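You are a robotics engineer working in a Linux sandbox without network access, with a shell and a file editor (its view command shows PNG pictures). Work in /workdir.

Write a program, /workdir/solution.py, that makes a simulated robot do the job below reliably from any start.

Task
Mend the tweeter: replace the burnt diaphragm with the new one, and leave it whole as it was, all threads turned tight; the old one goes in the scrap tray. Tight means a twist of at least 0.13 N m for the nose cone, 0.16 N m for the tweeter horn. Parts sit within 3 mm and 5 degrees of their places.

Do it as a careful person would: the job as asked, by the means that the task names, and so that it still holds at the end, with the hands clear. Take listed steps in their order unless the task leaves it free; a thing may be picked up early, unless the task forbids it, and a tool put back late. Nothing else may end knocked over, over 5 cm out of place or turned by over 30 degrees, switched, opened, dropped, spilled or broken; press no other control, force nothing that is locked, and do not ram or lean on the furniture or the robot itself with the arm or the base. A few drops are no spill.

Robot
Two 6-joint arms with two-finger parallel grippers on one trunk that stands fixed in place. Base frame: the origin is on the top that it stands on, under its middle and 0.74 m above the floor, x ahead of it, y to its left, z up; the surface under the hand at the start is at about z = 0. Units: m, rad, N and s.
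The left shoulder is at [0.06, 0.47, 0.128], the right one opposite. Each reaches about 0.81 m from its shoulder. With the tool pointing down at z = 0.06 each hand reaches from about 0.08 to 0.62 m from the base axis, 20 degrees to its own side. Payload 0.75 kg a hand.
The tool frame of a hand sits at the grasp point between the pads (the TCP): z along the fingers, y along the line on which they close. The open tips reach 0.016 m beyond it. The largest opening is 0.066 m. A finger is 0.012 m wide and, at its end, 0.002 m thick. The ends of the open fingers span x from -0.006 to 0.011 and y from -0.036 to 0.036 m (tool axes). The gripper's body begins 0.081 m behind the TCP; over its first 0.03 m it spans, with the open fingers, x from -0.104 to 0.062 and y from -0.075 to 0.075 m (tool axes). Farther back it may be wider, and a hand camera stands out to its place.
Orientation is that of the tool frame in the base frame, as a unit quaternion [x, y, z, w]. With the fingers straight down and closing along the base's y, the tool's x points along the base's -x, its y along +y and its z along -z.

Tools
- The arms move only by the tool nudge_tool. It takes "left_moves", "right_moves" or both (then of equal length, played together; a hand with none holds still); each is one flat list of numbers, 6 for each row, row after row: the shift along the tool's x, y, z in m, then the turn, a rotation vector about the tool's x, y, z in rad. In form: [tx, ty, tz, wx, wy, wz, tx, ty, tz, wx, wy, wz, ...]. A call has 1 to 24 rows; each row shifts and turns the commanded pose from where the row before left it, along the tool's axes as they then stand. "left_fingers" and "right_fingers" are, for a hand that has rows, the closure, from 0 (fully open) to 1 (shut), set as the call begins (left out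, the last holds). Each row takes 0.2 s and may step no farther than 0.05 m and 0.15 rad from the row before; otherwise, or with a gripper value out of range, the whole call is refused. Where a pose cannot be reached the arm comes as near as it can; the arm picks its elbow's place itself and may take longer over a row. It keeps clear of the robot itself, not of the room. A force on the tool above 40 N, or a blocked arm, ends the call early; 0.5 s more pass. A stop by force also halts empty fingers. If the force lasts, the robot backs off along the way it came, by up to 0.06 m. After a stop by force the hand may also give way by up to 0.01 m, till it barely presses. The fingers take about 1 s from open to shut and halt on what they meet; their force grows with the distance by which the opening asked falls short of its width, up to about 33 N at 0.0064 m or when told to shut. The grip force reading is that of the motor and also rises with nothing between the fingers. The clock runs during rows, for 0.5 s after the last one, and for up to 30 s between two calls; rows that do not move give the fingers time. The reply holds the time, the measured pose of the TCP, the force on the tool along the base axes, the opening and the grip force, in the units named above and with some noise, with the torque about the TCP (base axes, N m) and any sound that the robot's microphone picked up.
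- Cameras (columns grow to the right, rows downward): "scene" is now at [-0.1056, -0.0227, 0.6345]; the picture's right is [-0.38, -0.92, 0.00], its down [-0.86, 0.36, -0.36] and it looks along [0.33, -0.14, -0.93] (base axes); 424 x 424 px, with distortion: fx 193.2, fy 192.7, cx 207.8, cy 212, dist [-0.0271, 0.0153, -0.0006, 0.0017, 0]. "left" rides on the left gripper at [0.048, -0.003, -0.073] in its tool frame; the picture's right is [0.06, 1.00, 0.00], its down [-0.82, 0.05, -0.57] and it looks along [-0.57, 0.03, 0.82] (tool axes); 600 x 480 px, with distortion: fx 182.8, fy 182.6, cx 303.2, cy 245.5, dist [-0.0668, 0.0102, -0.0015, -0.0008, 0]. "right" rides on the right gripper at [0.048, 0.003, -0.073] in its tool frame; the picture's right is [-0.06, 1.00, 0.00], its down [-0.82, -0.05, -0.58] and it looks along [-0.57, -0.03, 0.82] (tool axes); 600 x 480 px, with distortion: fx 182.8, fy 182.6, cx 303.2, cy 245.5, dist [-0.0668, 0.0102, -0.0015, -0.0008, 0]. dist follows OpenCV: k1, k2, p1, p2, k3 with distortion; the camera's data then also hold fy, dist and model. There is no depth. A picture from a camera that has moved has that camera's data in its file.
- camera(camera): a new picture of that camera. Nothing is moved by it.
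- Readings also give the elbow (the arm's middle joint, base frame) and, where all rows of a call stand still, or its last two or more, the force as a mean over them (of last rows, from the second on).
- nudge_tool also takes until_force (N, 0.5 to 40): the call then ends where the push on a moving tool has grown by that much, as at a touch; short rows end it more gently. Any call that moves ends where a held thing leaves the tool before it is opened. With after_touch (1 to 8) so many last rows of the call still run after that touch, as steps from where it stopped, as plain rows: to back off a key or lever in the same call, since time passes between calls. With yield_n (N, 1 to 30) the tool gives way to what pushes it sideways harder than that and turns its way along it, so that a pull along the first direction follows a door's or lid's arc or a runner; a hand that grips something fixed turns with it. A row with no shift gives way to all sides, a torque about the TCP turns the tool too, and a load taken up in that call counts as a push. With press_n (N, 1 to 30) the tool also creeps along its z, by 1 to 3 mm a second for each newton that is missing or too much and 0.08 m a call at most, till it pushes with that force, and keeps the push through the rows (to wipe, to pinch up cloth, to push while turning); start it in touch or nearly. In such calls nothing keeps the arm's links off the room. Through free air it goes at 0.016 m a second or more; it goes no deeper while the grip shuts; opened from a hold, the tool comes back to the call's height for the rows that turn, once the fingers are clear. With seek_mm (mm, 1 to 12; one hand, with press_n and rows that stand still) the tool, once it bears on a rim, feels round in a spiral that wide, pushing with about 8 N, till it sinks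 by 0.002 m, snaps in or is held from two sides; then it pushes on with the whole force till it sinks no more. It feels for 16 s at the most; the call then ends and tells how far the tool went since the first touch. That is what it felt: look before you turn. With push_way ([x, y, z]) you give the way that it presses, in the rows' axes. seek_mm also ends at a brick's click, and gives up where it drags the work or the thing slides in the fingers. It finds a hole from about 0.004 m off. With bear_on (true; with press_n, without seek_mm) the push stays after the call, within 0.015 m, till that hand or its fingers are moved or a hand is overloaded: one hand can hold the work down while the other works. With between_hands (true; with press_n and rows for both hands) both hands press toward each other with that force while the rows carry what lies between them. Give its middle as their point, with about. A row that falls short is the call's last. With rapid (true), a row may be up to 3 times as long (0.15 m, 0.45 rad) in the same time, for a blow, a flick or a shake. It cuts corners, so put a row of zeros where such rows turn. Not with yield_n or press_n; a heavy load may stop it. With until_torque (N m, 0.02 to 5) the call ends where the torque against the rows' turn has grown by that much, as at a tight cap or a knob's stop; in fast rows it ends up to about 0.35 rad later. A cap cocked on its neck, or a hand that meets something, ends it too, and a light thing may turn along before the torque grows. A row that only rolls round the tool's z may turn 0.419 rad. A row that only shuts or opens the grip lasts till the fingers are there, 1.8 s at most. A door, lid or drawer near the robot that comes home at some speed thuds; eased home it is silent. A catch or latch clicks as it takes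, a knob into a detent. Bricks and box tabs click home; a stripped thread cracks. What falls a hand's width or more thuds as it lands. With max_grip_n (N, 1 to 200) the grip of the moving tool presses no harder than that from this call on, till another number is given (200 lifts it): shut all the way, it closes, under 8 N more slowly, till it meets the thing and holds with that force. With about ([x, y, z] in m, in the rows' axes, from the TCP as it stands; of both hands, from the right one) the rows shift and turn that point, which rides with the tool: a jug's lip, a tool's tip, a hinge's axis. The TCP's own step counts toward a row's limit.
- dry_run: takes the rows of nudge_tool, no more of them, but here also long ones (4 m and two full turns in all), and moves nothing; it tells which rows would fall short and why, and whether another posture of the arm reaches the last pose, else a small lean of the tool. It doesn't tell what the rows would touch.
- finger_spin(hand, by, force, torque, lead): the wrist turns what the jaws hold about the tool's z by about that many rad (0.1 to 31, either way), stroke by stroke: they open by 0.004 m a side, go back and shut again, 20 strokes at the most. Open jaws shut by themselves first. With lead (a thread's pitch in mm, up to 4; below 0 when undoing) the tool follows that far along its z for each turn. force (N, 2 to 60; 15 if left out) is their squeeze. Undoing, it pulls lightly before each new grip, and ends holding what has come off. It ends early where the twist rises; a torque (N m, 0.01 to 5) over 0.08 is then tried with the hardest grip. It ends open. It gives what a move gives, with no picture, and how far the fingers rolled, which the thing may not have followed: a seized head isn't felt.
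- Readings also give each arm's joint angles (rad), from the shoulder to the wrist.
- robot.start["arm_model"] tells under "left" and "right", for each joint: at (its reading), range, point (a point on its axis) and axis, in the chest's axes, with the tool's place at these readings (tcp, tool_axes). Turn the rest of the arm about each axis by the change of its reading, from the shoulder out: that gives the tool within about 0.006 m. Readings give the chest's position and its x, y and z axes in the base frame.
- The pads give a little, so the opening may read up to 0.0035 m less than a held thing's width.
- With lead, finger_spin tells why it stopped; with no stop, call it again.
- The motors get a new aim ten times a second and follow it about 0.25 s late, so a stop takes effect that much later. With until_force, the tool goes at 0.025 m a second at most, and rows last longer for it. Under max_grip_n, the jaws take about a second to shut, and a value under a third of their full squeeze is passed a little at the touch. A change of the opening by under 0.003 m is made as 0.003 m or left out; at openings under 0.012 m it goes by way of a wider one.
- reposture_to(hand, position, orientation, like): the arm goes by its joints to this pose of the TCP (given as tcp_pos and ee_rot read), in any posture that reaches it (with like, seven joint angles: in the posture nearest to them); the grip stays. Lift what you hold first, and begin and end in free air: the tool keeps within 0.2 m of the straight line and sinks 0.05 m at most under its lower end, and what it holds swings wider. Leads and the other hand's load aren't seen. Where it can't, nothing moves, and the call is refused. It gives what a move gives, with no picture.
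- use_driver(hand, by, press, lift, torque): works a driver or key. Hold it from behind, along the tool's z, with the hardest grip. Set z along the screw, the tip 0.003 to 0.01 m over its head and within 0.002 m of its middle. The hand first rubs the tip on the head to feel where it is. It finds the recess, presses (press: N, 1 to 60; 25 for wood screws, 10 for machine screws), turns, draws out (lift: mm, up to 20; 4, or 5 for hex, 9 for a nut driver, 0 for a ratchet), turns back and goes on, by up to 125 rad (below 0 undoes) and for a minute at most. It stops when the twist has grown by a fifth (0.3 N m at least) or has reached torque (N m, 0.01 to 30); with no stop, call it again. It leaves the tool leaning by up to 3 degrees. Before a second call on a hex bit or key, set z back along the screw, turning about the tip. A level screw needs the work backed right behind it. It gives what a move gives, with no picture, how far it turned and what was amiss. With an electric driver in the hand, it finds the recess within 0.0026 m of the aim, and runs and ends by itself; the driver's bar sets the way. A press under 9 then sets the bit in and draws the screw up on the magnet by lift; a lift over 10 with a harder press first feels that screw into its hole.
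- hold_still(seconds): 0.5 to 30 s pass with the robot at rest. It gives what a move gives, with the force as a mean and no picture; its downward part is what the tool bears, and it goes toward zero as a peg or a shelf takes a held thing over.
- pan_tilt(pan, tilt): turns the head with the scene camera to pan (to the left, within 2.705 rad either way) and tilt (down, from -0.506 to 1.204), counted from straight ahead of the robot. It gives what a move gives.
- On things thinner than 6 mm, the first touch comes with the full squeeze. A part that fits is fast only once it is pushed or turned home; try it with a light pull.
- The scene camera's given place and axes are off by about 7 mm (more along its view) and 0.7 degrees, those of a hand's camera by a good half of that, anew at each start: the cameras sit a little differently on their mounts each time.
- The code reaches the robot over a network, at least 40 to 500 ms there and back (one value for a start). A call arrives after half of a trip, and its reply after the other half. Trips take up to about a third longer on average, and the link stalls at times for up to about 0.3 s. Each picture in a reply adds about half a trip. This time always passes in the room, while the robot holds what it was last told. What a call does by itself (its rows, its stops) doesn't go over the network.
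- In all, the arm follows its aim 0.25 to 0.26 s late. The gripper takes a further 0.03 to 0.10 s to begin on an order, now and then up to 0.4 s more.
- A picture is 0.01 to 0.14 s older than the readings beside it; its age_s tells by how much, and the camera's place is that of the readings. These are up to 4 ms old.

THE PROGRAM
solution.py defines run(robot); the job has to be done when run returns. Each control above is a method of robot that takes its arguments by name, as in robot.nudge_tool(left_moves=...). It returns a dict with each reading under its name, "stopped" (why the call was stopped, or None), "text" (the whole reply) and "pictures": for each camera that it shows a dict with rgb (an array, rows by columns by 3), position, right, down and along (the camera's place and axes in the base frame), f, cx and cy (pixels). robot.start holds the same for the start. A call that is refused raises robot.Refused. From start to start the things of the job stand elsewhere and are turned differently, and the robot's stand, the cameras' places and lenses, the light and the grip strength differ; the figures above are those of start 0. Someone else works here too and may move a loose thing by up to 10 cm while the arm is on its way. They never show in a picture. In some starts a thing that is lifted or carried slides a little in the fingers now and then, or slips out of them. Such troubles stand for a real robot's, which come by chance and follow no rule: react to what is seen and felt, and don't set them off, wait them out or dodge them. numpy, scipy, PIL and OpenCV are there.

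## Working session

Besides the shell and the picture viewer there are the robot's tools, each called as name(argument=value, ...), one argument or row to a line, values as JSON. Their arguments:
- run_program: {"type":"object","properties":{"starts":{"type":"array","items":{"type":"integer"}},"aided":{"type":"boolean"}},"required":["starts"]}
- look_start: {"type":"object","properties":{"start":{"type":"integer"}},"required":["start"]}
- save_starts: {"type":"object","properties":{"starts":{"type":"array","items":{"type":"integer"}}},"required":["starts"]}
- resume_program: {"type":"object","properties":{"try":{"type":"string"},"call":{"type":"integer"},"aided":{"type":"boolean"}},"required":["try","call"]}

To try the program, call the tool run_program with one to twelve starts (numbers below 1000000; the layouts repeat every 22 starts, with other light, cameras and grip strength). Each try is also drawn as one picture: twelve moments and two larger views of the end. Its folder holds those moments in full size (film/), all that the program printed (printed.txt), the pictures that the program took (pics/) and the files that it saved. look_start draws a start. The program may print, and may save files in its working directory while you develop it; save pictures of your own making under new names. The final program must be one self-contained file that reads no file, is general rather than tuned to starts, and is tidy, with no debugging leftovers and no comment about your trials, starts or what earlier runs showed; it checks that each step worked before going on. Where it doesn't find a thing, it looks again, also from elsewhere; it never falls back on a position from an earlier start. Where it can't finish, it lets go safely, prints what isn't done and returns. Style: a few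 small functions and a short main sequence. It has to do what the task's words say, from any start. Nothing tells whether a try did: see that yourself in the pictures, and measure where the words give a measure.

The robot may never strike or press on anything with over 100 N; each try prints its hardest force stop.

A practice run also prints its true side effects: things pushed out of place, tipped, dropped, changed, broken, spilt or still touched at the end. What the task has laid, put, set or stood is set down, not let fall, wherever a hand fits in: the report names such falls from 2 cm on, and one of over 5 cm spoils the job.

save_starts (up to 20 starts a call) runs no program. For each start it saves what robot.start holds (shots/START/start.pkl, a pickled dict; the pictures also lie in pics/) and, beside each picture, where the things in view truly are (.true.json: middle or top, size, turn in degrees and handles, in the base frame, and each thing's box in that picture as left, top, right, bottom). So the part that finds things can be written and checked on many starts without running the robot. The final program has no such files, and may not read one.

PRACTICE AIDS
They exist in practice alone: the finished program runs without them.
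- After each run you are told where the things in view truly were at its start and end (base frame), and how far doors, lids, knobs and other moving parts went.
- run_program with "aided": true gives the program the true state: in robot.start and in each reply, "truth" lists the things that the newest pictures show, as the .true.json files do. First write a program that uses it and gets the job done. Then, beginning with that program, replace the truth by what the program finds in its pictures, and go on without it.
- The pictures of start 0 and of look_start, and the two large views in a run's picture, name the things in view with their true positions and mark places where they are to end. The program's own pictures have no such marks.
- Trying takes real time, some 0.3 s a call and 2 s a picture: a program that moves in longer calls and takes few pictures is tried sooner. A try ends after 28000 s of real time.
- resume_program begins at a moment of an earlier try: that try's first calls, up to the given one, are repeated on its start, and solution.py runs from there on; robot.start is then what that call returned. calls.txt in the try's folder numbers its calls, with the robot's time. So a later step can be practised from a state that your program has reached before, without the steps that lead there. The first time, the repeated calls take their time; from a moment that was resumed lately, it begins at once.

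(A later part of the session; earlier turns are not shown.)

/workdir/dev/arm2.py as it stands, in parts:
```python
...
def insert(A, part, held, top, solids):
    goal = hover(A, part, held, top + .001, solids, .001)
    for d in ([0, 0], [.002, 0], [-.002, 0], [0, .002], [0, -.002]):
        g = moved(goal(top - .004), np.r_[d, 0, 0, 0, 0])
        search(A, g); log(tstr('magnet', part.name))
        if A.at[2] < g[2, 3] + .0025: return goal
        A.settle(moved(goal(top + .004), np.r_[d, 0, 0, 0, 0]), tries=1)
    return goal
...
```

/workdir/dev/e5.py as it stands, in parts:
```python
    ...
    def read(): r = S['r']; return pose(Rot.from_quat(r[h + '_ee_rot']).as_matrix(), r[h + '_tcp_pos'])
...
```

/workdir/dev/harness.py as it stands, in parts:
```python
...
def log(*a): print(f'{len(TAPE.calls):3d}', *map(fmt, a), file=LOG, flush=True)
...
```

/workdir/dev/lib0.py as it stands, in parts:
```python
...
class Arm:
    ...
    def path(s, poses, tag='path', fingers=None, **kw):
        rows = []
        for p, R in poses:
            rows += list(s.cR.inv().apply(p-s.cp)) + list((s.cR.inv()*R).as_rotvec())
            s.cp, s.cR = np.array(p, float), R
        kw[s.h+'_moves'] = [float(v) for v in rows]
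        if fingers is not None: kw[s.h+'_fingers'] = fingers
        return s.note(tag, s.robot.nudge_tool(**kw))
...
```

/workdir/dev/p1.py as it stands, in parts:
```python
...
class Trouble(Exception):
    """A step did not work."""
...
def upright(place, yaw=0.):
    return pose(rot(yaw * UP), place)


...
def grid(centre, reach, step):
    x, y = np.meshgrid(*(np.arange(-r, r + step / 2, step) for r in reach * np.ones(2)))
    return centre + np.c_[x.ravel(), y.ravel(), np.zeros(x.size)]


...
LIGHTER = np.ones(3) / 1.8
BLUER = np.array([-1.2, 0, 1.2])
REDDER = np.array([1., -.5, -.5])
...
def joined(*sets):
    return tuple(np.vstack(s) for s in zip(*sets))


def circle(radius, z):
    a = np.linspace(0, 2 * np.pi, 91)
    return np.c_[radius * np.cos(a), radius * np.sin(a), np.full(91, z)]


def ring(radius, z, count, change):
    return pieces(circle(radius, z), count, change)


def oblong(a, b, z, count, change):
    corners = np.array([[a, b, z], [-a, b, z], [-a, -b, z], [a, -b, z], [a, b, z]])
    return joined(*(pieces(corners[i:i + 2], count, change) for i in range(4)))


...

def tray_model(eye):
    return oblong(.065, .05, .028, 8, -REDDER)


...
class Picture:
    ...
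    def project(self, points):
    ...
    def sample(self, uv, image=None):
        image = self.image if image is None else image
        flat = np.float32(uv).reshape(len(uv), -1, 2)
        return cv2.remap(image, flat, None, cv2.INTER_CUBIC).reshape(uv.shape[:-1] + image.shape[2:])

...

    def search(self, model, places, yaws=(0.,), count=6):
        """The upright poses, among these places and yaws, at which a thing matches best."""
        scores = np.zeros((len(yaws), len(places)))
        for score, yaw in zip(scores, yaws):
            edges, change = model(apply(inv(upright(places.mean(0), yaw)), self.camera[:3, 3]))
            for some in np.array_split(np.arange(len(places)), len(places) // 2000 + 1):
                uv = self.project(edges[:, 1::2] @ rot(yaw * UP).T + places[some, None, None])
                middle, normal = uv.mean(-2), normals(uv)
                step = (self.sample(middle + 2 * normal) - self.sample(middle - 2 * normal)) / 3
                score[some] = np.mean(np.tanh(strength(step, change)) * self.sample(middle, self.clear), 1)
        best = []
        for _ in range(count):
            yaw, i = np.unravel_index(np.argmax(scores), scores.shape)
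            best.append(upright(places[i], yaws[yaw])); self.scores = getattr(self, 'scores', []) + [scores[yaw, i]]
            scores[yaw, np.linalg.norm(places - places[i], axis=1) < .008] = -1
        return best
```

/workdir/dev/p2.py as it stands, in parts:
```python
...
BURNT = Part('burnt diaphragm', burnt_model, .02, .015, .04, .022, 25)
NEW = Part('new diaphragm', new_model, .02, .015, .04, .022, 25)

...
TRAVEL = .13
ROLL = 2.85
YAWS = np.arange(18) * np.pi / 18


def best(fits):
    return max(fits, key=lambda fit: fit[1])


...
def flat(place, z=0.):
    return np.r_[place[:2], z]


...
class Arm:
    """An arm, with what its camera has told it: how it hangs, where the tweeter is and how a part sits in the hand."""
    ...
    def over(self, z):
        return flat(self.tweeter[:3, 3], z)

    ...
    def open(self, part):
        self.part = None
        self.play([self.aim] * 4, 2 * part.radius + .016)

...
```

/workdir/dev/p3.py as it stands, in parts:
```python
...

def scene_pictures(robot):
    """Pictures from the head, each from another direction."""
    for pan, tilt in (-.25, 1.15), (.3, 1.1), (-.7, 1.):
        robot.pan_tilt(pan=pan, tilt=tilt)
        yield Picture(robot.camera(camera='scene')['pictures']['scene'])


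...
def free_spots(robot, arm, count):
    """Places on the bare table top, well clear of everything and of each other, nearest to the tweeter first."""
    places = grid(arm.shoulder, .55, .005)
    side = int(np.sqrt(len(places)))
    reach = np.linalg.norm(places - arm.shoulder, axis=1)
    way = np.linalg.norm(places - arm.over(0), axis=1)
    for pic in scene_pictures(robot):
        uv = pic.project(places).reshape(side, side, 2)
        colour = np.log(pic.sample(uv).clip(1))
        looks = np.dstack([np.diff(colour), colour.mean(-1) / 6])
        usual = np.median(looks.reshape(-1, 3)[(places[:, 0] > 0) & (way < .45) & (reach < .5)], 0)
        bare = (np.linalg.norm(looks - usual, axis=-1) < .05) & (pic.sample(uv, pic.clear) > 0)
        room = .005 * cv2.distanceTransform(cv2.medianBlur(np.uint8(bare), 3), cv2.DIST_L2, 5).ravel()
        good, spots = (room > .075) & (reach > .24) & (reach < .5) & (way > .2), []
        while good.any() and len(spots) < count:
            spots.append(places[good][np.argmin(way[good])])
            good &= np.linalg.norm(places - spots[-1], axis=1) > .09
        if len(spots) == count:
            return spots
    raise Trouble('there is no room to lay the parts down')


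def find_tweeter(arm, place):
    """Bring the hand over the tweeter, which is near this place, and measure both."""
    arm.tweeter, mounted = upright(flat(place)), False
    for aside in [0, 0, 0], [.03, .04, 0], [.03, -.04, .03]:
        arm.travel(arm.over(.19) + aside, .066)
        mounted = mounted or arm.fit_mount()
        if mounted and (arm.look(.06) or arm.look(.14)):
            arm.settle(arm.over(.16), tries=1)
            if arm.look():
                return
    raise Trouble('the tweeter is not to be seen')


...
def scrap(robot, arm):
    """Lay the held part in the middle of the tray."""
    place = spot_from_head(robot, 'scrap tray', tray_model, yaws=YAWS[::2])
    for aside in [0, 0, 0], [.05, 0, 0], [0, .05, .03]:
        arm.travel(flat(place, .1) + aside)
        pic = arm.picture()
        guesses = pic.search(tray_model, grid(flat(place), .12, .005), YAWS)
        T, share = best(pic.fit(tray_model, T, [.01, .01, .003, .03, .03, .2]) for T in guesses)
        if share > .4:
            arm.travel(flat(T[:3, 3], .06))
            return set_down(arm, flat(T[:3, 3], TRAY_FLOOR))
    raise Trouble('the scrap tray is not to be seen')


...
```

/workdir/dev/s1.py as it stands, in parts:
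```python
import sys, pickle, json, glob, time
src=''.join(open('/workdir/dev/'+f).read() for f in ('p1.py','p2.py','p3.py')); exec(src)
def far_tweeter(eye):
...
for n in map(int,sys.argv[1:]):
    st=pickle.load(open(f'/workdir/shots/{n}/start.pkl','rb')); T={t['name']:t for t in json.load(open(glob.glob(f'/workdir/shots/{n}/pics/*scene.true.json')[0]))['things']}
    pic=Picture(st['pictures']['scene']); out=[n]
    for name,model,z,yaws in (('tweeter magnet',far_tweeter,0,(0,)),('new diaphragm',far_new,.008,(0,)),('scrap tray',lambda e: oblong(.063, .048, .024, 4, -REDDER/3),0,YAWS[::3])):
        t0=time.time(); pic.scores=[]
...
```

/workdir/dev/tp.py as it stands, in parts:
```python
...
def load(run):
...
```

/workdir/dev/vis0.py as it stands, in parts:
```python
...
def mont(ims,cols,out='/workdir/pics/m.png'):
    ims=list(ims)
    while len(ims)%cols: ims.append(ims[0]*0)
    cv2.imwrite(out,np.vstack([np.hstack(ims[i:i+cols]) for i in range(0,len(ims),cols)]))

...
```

View /workdir/pics/m.png

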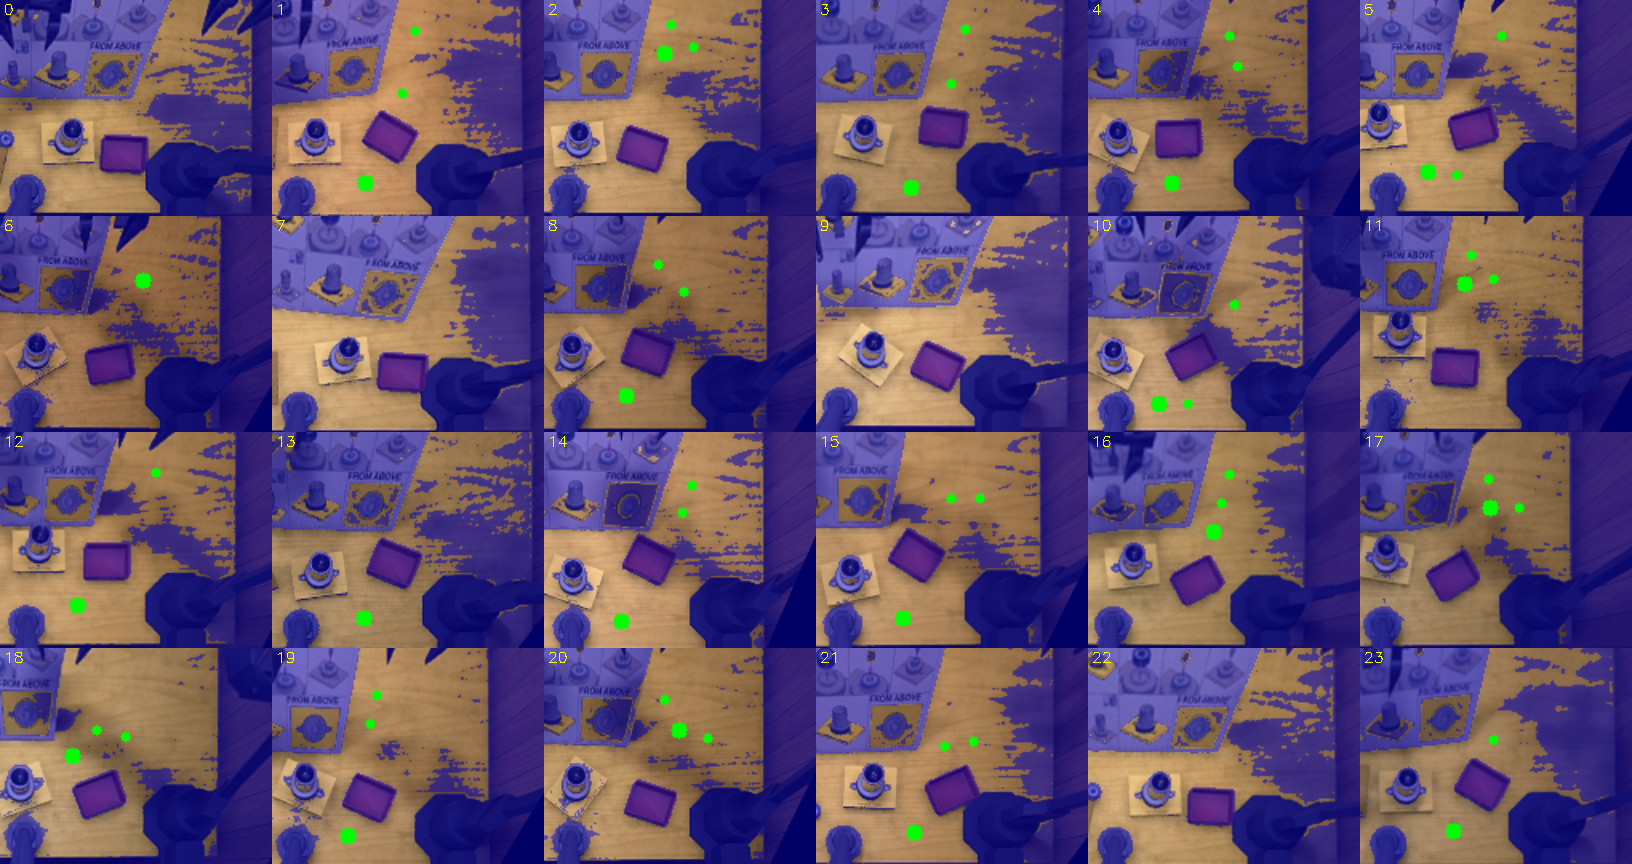

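```bash
cd /workdir; sed -i 's/step = (self.sample(middle + 2 \* normal) - self.sample(middle - 2 \* normal)) \/ 3/step = (self.sample(middle + normal) - self.sample(middle - normal)) \/ 2/; s/; self.scores = .*$//' dev/p1.py
python3 - <<'E'
s=open('dev/p3.py').read()
a=s.index('def scene_pictures'); b=s.index('def find_tweeter')
s=s[:a]+'''def top_views(robot, z):
    """Maps, at height z, of the table ahead of the robot and their places, each from another direction of the head."""
    places = np.stack(np.broadcast_arrays(*np.mgrid[-.05:.65:MAP_STEP, -.75:.5:MAP_STEP], z), -1)
    for pan, tilt in (-.25, 1.15), (.3, 1.1), (-.7, 1.):
        robot.pan_tilt(pan=pan, tilt=tilt)
        pic = Picture(robot.camera(camera='scene')['pictures']['scene'])
        yield pic.sample(pic.project(places)), places


def sightings(robot, colour, radius, z):
    """Where the head sees a patch of this size stand out most by this colour, once for each of its directions."""
    for view, places in top_views(robot, z):
        inner, outer = (cv2.GaussianBlur(view @ colour, (0, 0), k * radius / MAP_STEP) for k in (.5, 1))
        near = (np.abs(places[..., :2] - [.2, 0]) < [.19, .4]).all(-1)
        yield flat(places[near][np.argmax((inner - outer)[near])])


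def free_spots(robot, arm, count):
    """Places on the bare table top, well clear of everything and of each other, nearest to the tweeter first."""
    for view, places in top_views(robot, 0.):
        reach, way = (np.linalg.norm(places - p, axis=-1) for p in (arm.shoulder, arm.over(0)))
        usable = (reach > .25) & (reach < .48) & (way > .2) & (places[..., 0] > .2)
        shade = cv2.GaussianBlur(np.log(view.clip(1)), (0, 0), 1)
        hue = np.diff(shade)
        bare = np.linalg.norm(hue - np.median(hue[usable], 0), axis=-1) < .1
        bare &= np.hypot(*np.gradient(shade.mean(-1))) < .03
        good, spots = usable & (MAP_STEP * cv2.distanceTransform(np.uint8(bare), cv2.DIST_L2, 5) > .085), []
        while good.any() and len(spots) < count:
            spots.append(places[good][np.argmin(way[good])])
            good &= np.linalg.norm(places - spots[-1], axis=-1) > .09
        if len(spots) == count:
            return spots
    raise Trouble('there is no room to lay the parts down')


'''+s[b:]
open('dev/p3.py','w').write(s)
s=open('dev/p2.py').read().replace("ROLL = 2.85\n","ROLL = 2.85\nMAP_STEP = .004\n"); open('dev/p2.py','w').write(s)
E
cat > dev/s2.py <<'E'
import sys, pickle, json, glob, time
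src=''.join(open('/workdir/dev/'+f).read() for f in ('p1.py','p2.py','p3.py'))
src=src.replace("        if len(spots) == count:\n","        global DBG; DBG=(np.uint8((view**2-4).clip(0,255)),bare,spots,places)\n        if len(spots) == count:\n")
src=src.replace("        yield flat(places[near]","        global DD; DD=(inner-outer)[near],places[near]\n        yield flat(places[near]"); exec(src)
sys.path.insert(0,'/workdir/dev')
from vis0 import mont
class R:
    def __init__(s,st): s.start=st
    def pan_tilt(s,**k): pass
    def camera(s,camera): return s.start
ims=[]
for n in map(int,sys.argv[1:]):
    st=pickle.load(open(f'/workdir/shots/{n}/start.pkl','rb')); T={t['name']:t for t in json.load(open(glob.glob(f'/workdir/shots/{n}/pics/*scene.true.json')[0]))['things']}
    r=R(st); a=Arm(r,'right'); a.tweeter=upright(flat(T['tweeter magnet']['centre'])); out=[n]
    for name,col,rad,z in (('tweeter magnet',-LIGHTER,.024,.094),('new diaphragm',BLUER,.02,.022),('scrap tray',REDDER,.055,.015)):
        p=next(sightings(r,col,rad,z)); c=flat(T[name]['centre']); v,P=DD; far=np.linalg.norm(P[:,:2]-c[:2],axis=1)>.06
        out+=[round(np.linalg.norm(p-c)*1000),round(float(v[far].max()/v[~far].max()),2),'|']
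    try: print(*out,np.round(free_spots(r,a,3),2)[:,:2].tolist())
    except Trouble as e: print(*out,e)
    im,bare,spots,places=DBG; im=im[...,::-1].copy(); im[~bare]=im[~bare]//2+np.uint8([100,0,0])
    for k,s in enumerate(spots): cv2.circle(im,tuple(int(v) for v in (s-places[0,0])[1::-1]/.004),3+2*(k==0),(0,255,0),-1)
    im=np.ascontiguousarray(im[::-1,::-1][:,100:]); im=cv2.resize(im,None,fx=1.25,fy=1.25); cv2.putText(im,str(n),(3,14),0,.5,(0,255,255),1); ims.append(im)
mont(ims,6)
E
python3 dev/s2.py $(seq 0 23)
```

```text
0 4 0.48 | 6 0.63 | 8 0.75 | [[0.41, -0.47], [0.28, -0.59], [0.39, -0.56]]
1 8 0.48 | 5 0.64 | 21 0.7 | [[0.33, -0.34], [0.42, -0.36], [0.31, -0.43]]
2 6 0.44 | 6 0.4 | 13 0.59 | [[0.4, -0.3], [0.39, -0.39], [0.31, -0.44]]
3 11 0.42 | 10 0.68 | 15 0.66 | [[0.36, -0.36], [0.33, -0.45], [0.45, -0.38]]
4 8 0.41 | 5 0.42 | 15 0.6 | [[0.29, -0.34], [0.37, -0.37], [0.31, -0.43]]
5 4 0.53 | 10 0.44 | 16 0.57 | [[0.36, -0.37], [0.46, -0.37], [0.31, -0.44]]
6 6 0.49 | 9 0.38 | 13 0.65 | [[0.3, -0.33], [0.39, -0.33], [0.31, -0.43]]
7 5 0.49 | 4 0.65 | 5 0.85 | [[0.31, -0.45], [0.39, -0.49], [0.3, -0.54]]
8 6 0.54 | 7 0.44 | 2 0.61 | [[0.32, -0.31], [0.41, -0.31], [0.3, -0.4]]
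9 14 0.44 | 17 0.6 | 16 0.71 | [[0.31, -0.49], [0.29, -0.58], [0.37, -0.55]]
10 12 0.53 | 17 0.49 | 28 0.66 | [[0.3, -0.39], [0.39, -0.41], [0.32, -0.48]]
11 6 0.65 | 2 0.42 | 11 0.62 | [[0.29, -0.25], [0.37, -0.3], [0.28, -0.35]]
12 7 0.54 | 8 0.71 | 11 0.63 | [[0.33, -0.37], [0.42, -0.4], [0.31, -0.46]]
13 9 0.47 | 9 0.69 | 17 0.85 | [[0.33, -0.4], [0.41, -0.43], [0.31, -0.49]]
14 9 0.47 | 4 0.37 | 16 0.68 | [[0.33, -0.36], [0.41, -0.38], [0.31, -0.45]]
15 7 0.44 | 8 0.37 | 8 0.55 | [[0.38, -0.27], [0.33, -0.35], [0.47, -0.27]]
16 5 0.82 | 3 0.47 | 16 0.55 | [[0.31, -0.33], [0.4, -0.35], [0.31, -0.42]]
17 14 0.51 | 13 0.48 | 28 0.73 | [[0.29, -0.32], [0.39, -0.31], [0.35, -0.39]]
18 16 0.54 | 22 0.33 | 20 0.66 | [[0.31, -0.21], [0.32, -0.3], [0.4, -0.25]]
19 16 0.48 | 13 0.44 | 20 0.6 | [[0.31, -0.23], [0.27, -0.31], [0.39, -0.25]]
20 4 0.46 | 5 0.36 | 5 0.72 | [[0.29, -0.31], [0.39, -0.31], [0.3, -0.4]]
21 5 0.51 | 8 0.7 | 14 0.73 | [[0.33, -0.34], [0.42, -0.36], [0.33, -0.43]]
22 10 0.5 | 12 0.62 | 17 0.67 | [[0.31, -0.52], [0.47, -0.5], [0.39, -0.56]]
23 6 0.49 | 5 0.83 | 27 0.82 | [[0.33, -0.35], [0.42, -0.37], [0.31, -0.44]]
```

View /workdir/pics/m.png

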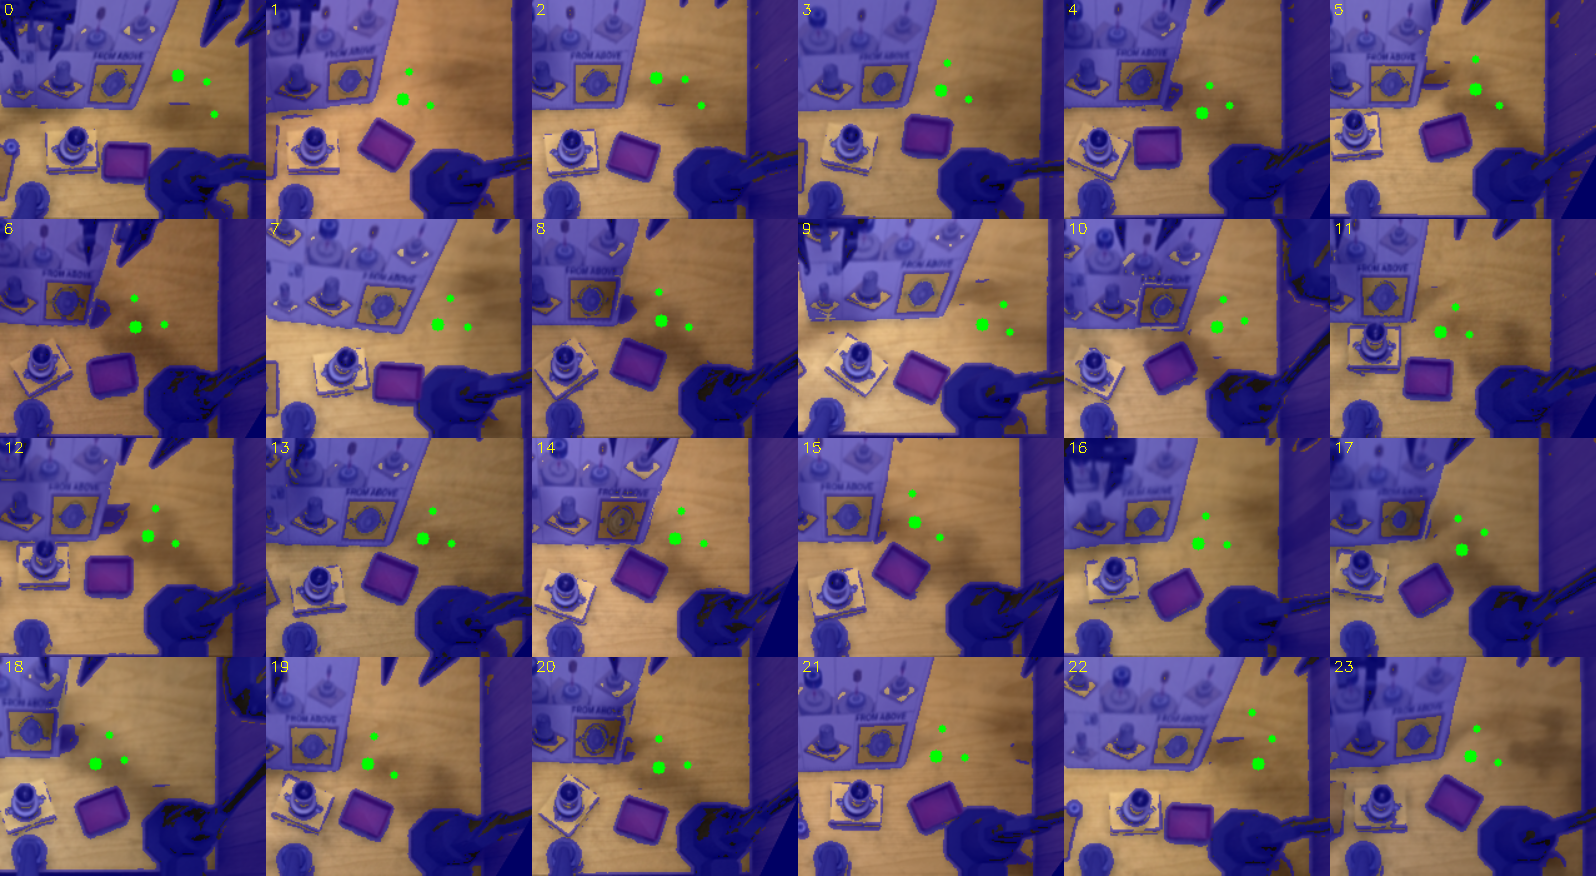

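```bash
cd /workdir; python3 - <<'E'
s=open('dev/p3.py').read()
s=s.replace('''        inner, outer = (cv2.GaussianBlur(view @ colour, (0, 0), k * radius / MAP_STEP) for k in (.5, 1))
        near = (np.abs(places[..., :2] - [.2, 0]) < [.19, .4]).all(-1)
''','''        near = (np.abs(places[..., :2] - [.2, 0]) < [.19, .4]).all(-1)
        excess = np.maximum(view @ colour - np.median(view[near] @ colour), 0) ** 2
        inner, outer = (cv2.GaussianBlur(excess, (0, 0), k * radius / MAP_STEP) for k in (.5, 1))
''').replace("shade.mean(-1))) < .03","shade.mean(-1))) < .04")
open('dev/p3.py','w').write(s)
E
python3 dev/s2.py $(seq 0 23) | cut -c1-36 | paste - - -
```

```text
0 4 0.96 | 6 0.63 | 15 0.57 | [[0.4,	1 11 0.79 | 5 0.61 | 14 0.55 | [[0.3	2 6 0.54 | 6 0.29 | 18 0.54 | [[0.29
3 8 0.73 | 6 0.7 | 22 0.65 | [[0.36,	4 10 0.62 | 5 0.25 | 15 0.51 | [[0.2	5 2 0.63 | 10 0.31 | 16 0.49 | [[0.3
6 0 0.65 | 9 0.31 | 18 0.47 | [[0.3,	7 5 0.73 | 4 0.64 | 13 0.66 | [[0.31	8 6 0.8 | 7 0.32 | 4 0.49 | [[0.32, 
9 19 0.82 | 17 0.53 | 17 0.57 | [[0.	10 10 0.85 | 17 0.41 | 31 0.68 | [[0	11 10 0.73 | 2 0.32 | 13 0.58 | [[0.
12 9 0.87 | 5 0.71 | 11 0.55 | [[0.3	13 9 0.88 | 8 0.62 | 11 0.77 | [[0.3	14 12 0.75 | 4 0.3 | 20 0.67 | [[0.3
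15 8 0.67 | 6 0.29 | 9 0.44 | [[0.39	16 429 1.08 | 3 0.31 | 16 0.48 | [[0	17 15 0.73 | 13 0.4 | 30 0.7 | [[0.3
18 386 1.31 | 22 0.24 | 24 0.56 | [[	19 16 0.63 | 13 0.35 | 20 0.53 | [[0	20 4 0.63 | 5 0.22 | 11 0.61 | [[0.2
21 489 1.11 | 8 0.69 | 19 0.53 | [[0	22 10 0.77 | 12 0.67 | 25 0.56 | [[0	23 4 0.7 | 5 0.84 | 21 0.71 | [[0.33
```

```bash
cd /workdir; python3 - <<'E'
s=open('dev/p3.py').read()
a=s.index('def top_views'); b=s.index('        reach, way = (')
s=s[:a]+'''def head_pictures(robot):
    for pan, tilt in (-.25, 1.15), (.3, 1.1), (-.7, 1.):
        robot.pan_tilt(pan=pan, tilt=tilt)
        yield Picture(robot.camera(camera='scene')['pictures']['scene'])


def sightings(robot, model, yaws=(0.,)):
    """The likeliest places of a thing as the head sees it, from one direction after another."""
    for pic in head_pictures(robot):
        for T in pic.search(model, grid([.17, -.03, 0], [.18, .4], .004), yaws, 2, .06):
            yield T[:3, 3]


def free_spots(robot, arm, count):
    """Places on the bare table top, well clear of everything and of each other, nearest to the tweeter first."""
    places = np.stack(np.broadcast_arrays(*np.mgrid[0:.65:.004, -.75:.1:.004], 0.), -1)
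    for pic in head_pictures(robot):
'''+s[b:]
s=s.replace("np.log(view.clip(1))","np.log(pic.sample(pic.project(places)).clip(1))").replace("MAP_STEP * cv2",".004 * cv2")
open('dev/p3.py','w').write(s)
s=open('dev/p2.py').read().replace("MAP_STEP = .004\n",""); open('dev/p2.py','w').write(s)
s=open('dev/p1.py').read()
s=s.replace("yaws=(0.,), count=6):","yaws=(0.,), count=4, apart=.008):").replace("axis=1) < .008] = -1","axis=1) < apart] = -1")
s=s.replace("scores[yaw, np.linalg.norm","scores[:, np.linalg.norm")
s=s.replace('''def tray_model(eye):
    return oblong(.065, .05, .028, 8, -REDDER)
''','''def far_tweeter_model(eye):
    edges, change = ring(.041, .036, 24, -(LIGHTER + BLUER) / 4)
    near = edges[:, 2, :2] @ eye[:2] > -.004
    return joined(ring(.023, .094, 24, LIGHTER / 6), (edges[near], change[near]))


def far_diaphragm_model(eye):
    return ring(.021, .02, 20, -BLUER / 3)


def tray_model(eye):
    return oblong(.064, .049, .026, 5, -REDDER / 2)
''')
open('dev/p1.py','w').write(s)
E
cat > dev/s1.py <<'E'
import sys, pickle, json, glob, time
src=''.join(open('/workdir/dev/'+f).read() for f in ('p1.py','p2.py','p3.py'))
src=src.replace("            best.append(upright(places[i], yaws[yaw]))\n","            best.append(upright(places[i], yaws[yaw])); SC.append(round(float(scores[yaw, i]),2))\n");exec(src)
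class R:
    def __init__(s,st): s.start=st
    def pan_tilt(s,**k): pass
    def camera(s,camera): return s.start
for n in map(int,sys.argv[1:]):
    st=pickle.load(open(f'/workdir/shots/{n}/start.pkl','rb')); T={t['name']:t for t in json.load(open(glob.glob(f'/workdir/shots/{n}/pics/*scene.true.json')[0]))['things']}
    out=[n]
    for name,model,yaws in (('tweeter magnet',far_tweeter_model,(0,)),('new diaphragm',far_diaphragm_model,(0,)),('scrap tray',tray_model,YAWS)):
        SC=[]; p=next(sightings(R(st),model,yaws)); out+=[round(1000*np.linalg.norm(p[:2]-T[name]['centre'][:2])),SC,'|']
    print(*out)
E
time python3 dev/s1.py $(seq 0 23) | paste - -
```

```text
0 4 [0.67, 0.2] | 6 [0.4, 0.2] | 2 [0.38, 0.14] |	1 2 [0.7, 0.18] | 5 [0.36, 0.2] | 2 [0.39, 0.14] |
2 6 [0.71, 0.18] | 11 [0.38, 0.13] | 5 [0.39, 0.13] |	3 11 [0.65, 0.18] | 12 [0.33, 0.19] | 14 [0.36, 0.12] |
4 8 [0.68, 0.16] | 7 [0.37, 0.13] | 10 [0.31, 0.11] |	5 9 [0.59, 0.19] | 13 [0.34, 0.15] | 2 [0.36, 0.13] |
6 9 [0.6, 0.16] | 9 [0.35, 0.13] | 3 [0.35, 0.13] |	7 8 [0.64, 0.21] | 4 [0.36, 0.21] | 14 [0.34, 0.13] |
8 10 [0.68, 0.16] | 6 [0.3, 0.12] | 11 [0.28, 0.1] |	9 17 [0.65, 0.16] | 17 [0.41, 0.21] | 12 [0.35, 0.11] |
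10 9 [0.64, 0.16] | 17 [0.38, 0.14] | 14 [0.43, 0.14] |	11 8 [0.55, 0.15] | 6 [0.35, 0.16] | 2 [0.28, 0.12] |
12 7 [0.58, 0.19] | 8 [0.32, 0.14] | 5 [0.34, 0.12] |	13 9 [0.69, 0.16] | 4 [0.3, 0.18] | 16 [0.28, 0.11] |
14 4 [0.65, 0.16] | 4 [0.39, 0.12] | 9 [0.36, 0.11] |	15 7 [0.7, 0.16] | 8 [0.35, 0.13] | 15 [0.27, 0.11] |
16 5 [0.59, 0.21] | 3 [0.34, 0.13] | 9 [0.37, 0.12] |	17 10 [0.52, 0.15] | 13 [0.28, 0.12] | 17 [0.38, 0.12] |
18 19 [0.7, 0.17] | 22 [0.4, 0.12] | 16 [0.36, 0.13] |	19 11 [0.63, 0.14] | 14 [0.32, 0.12] | 11 [0.32, 0.13] |
20 7 [0.64, 0.16] | 5 [0.4, 0.12] | 8 [0.36, 0.13] |	21 6 [0.64, 0.15] | 5 [0.34, 0.13] | 9 [0.32, 0.14] |
22 11 [0.62, 0.19] | 12 [0.34, 0.2] | 13 [0.39, 0.14] |	23 10 [0.6, 0.14] | 5 [0.23, 0.18] | 13 [0.32, 0.11] |
real	0m59.263s
user	0m58.945s
sys	0m0.324s
```

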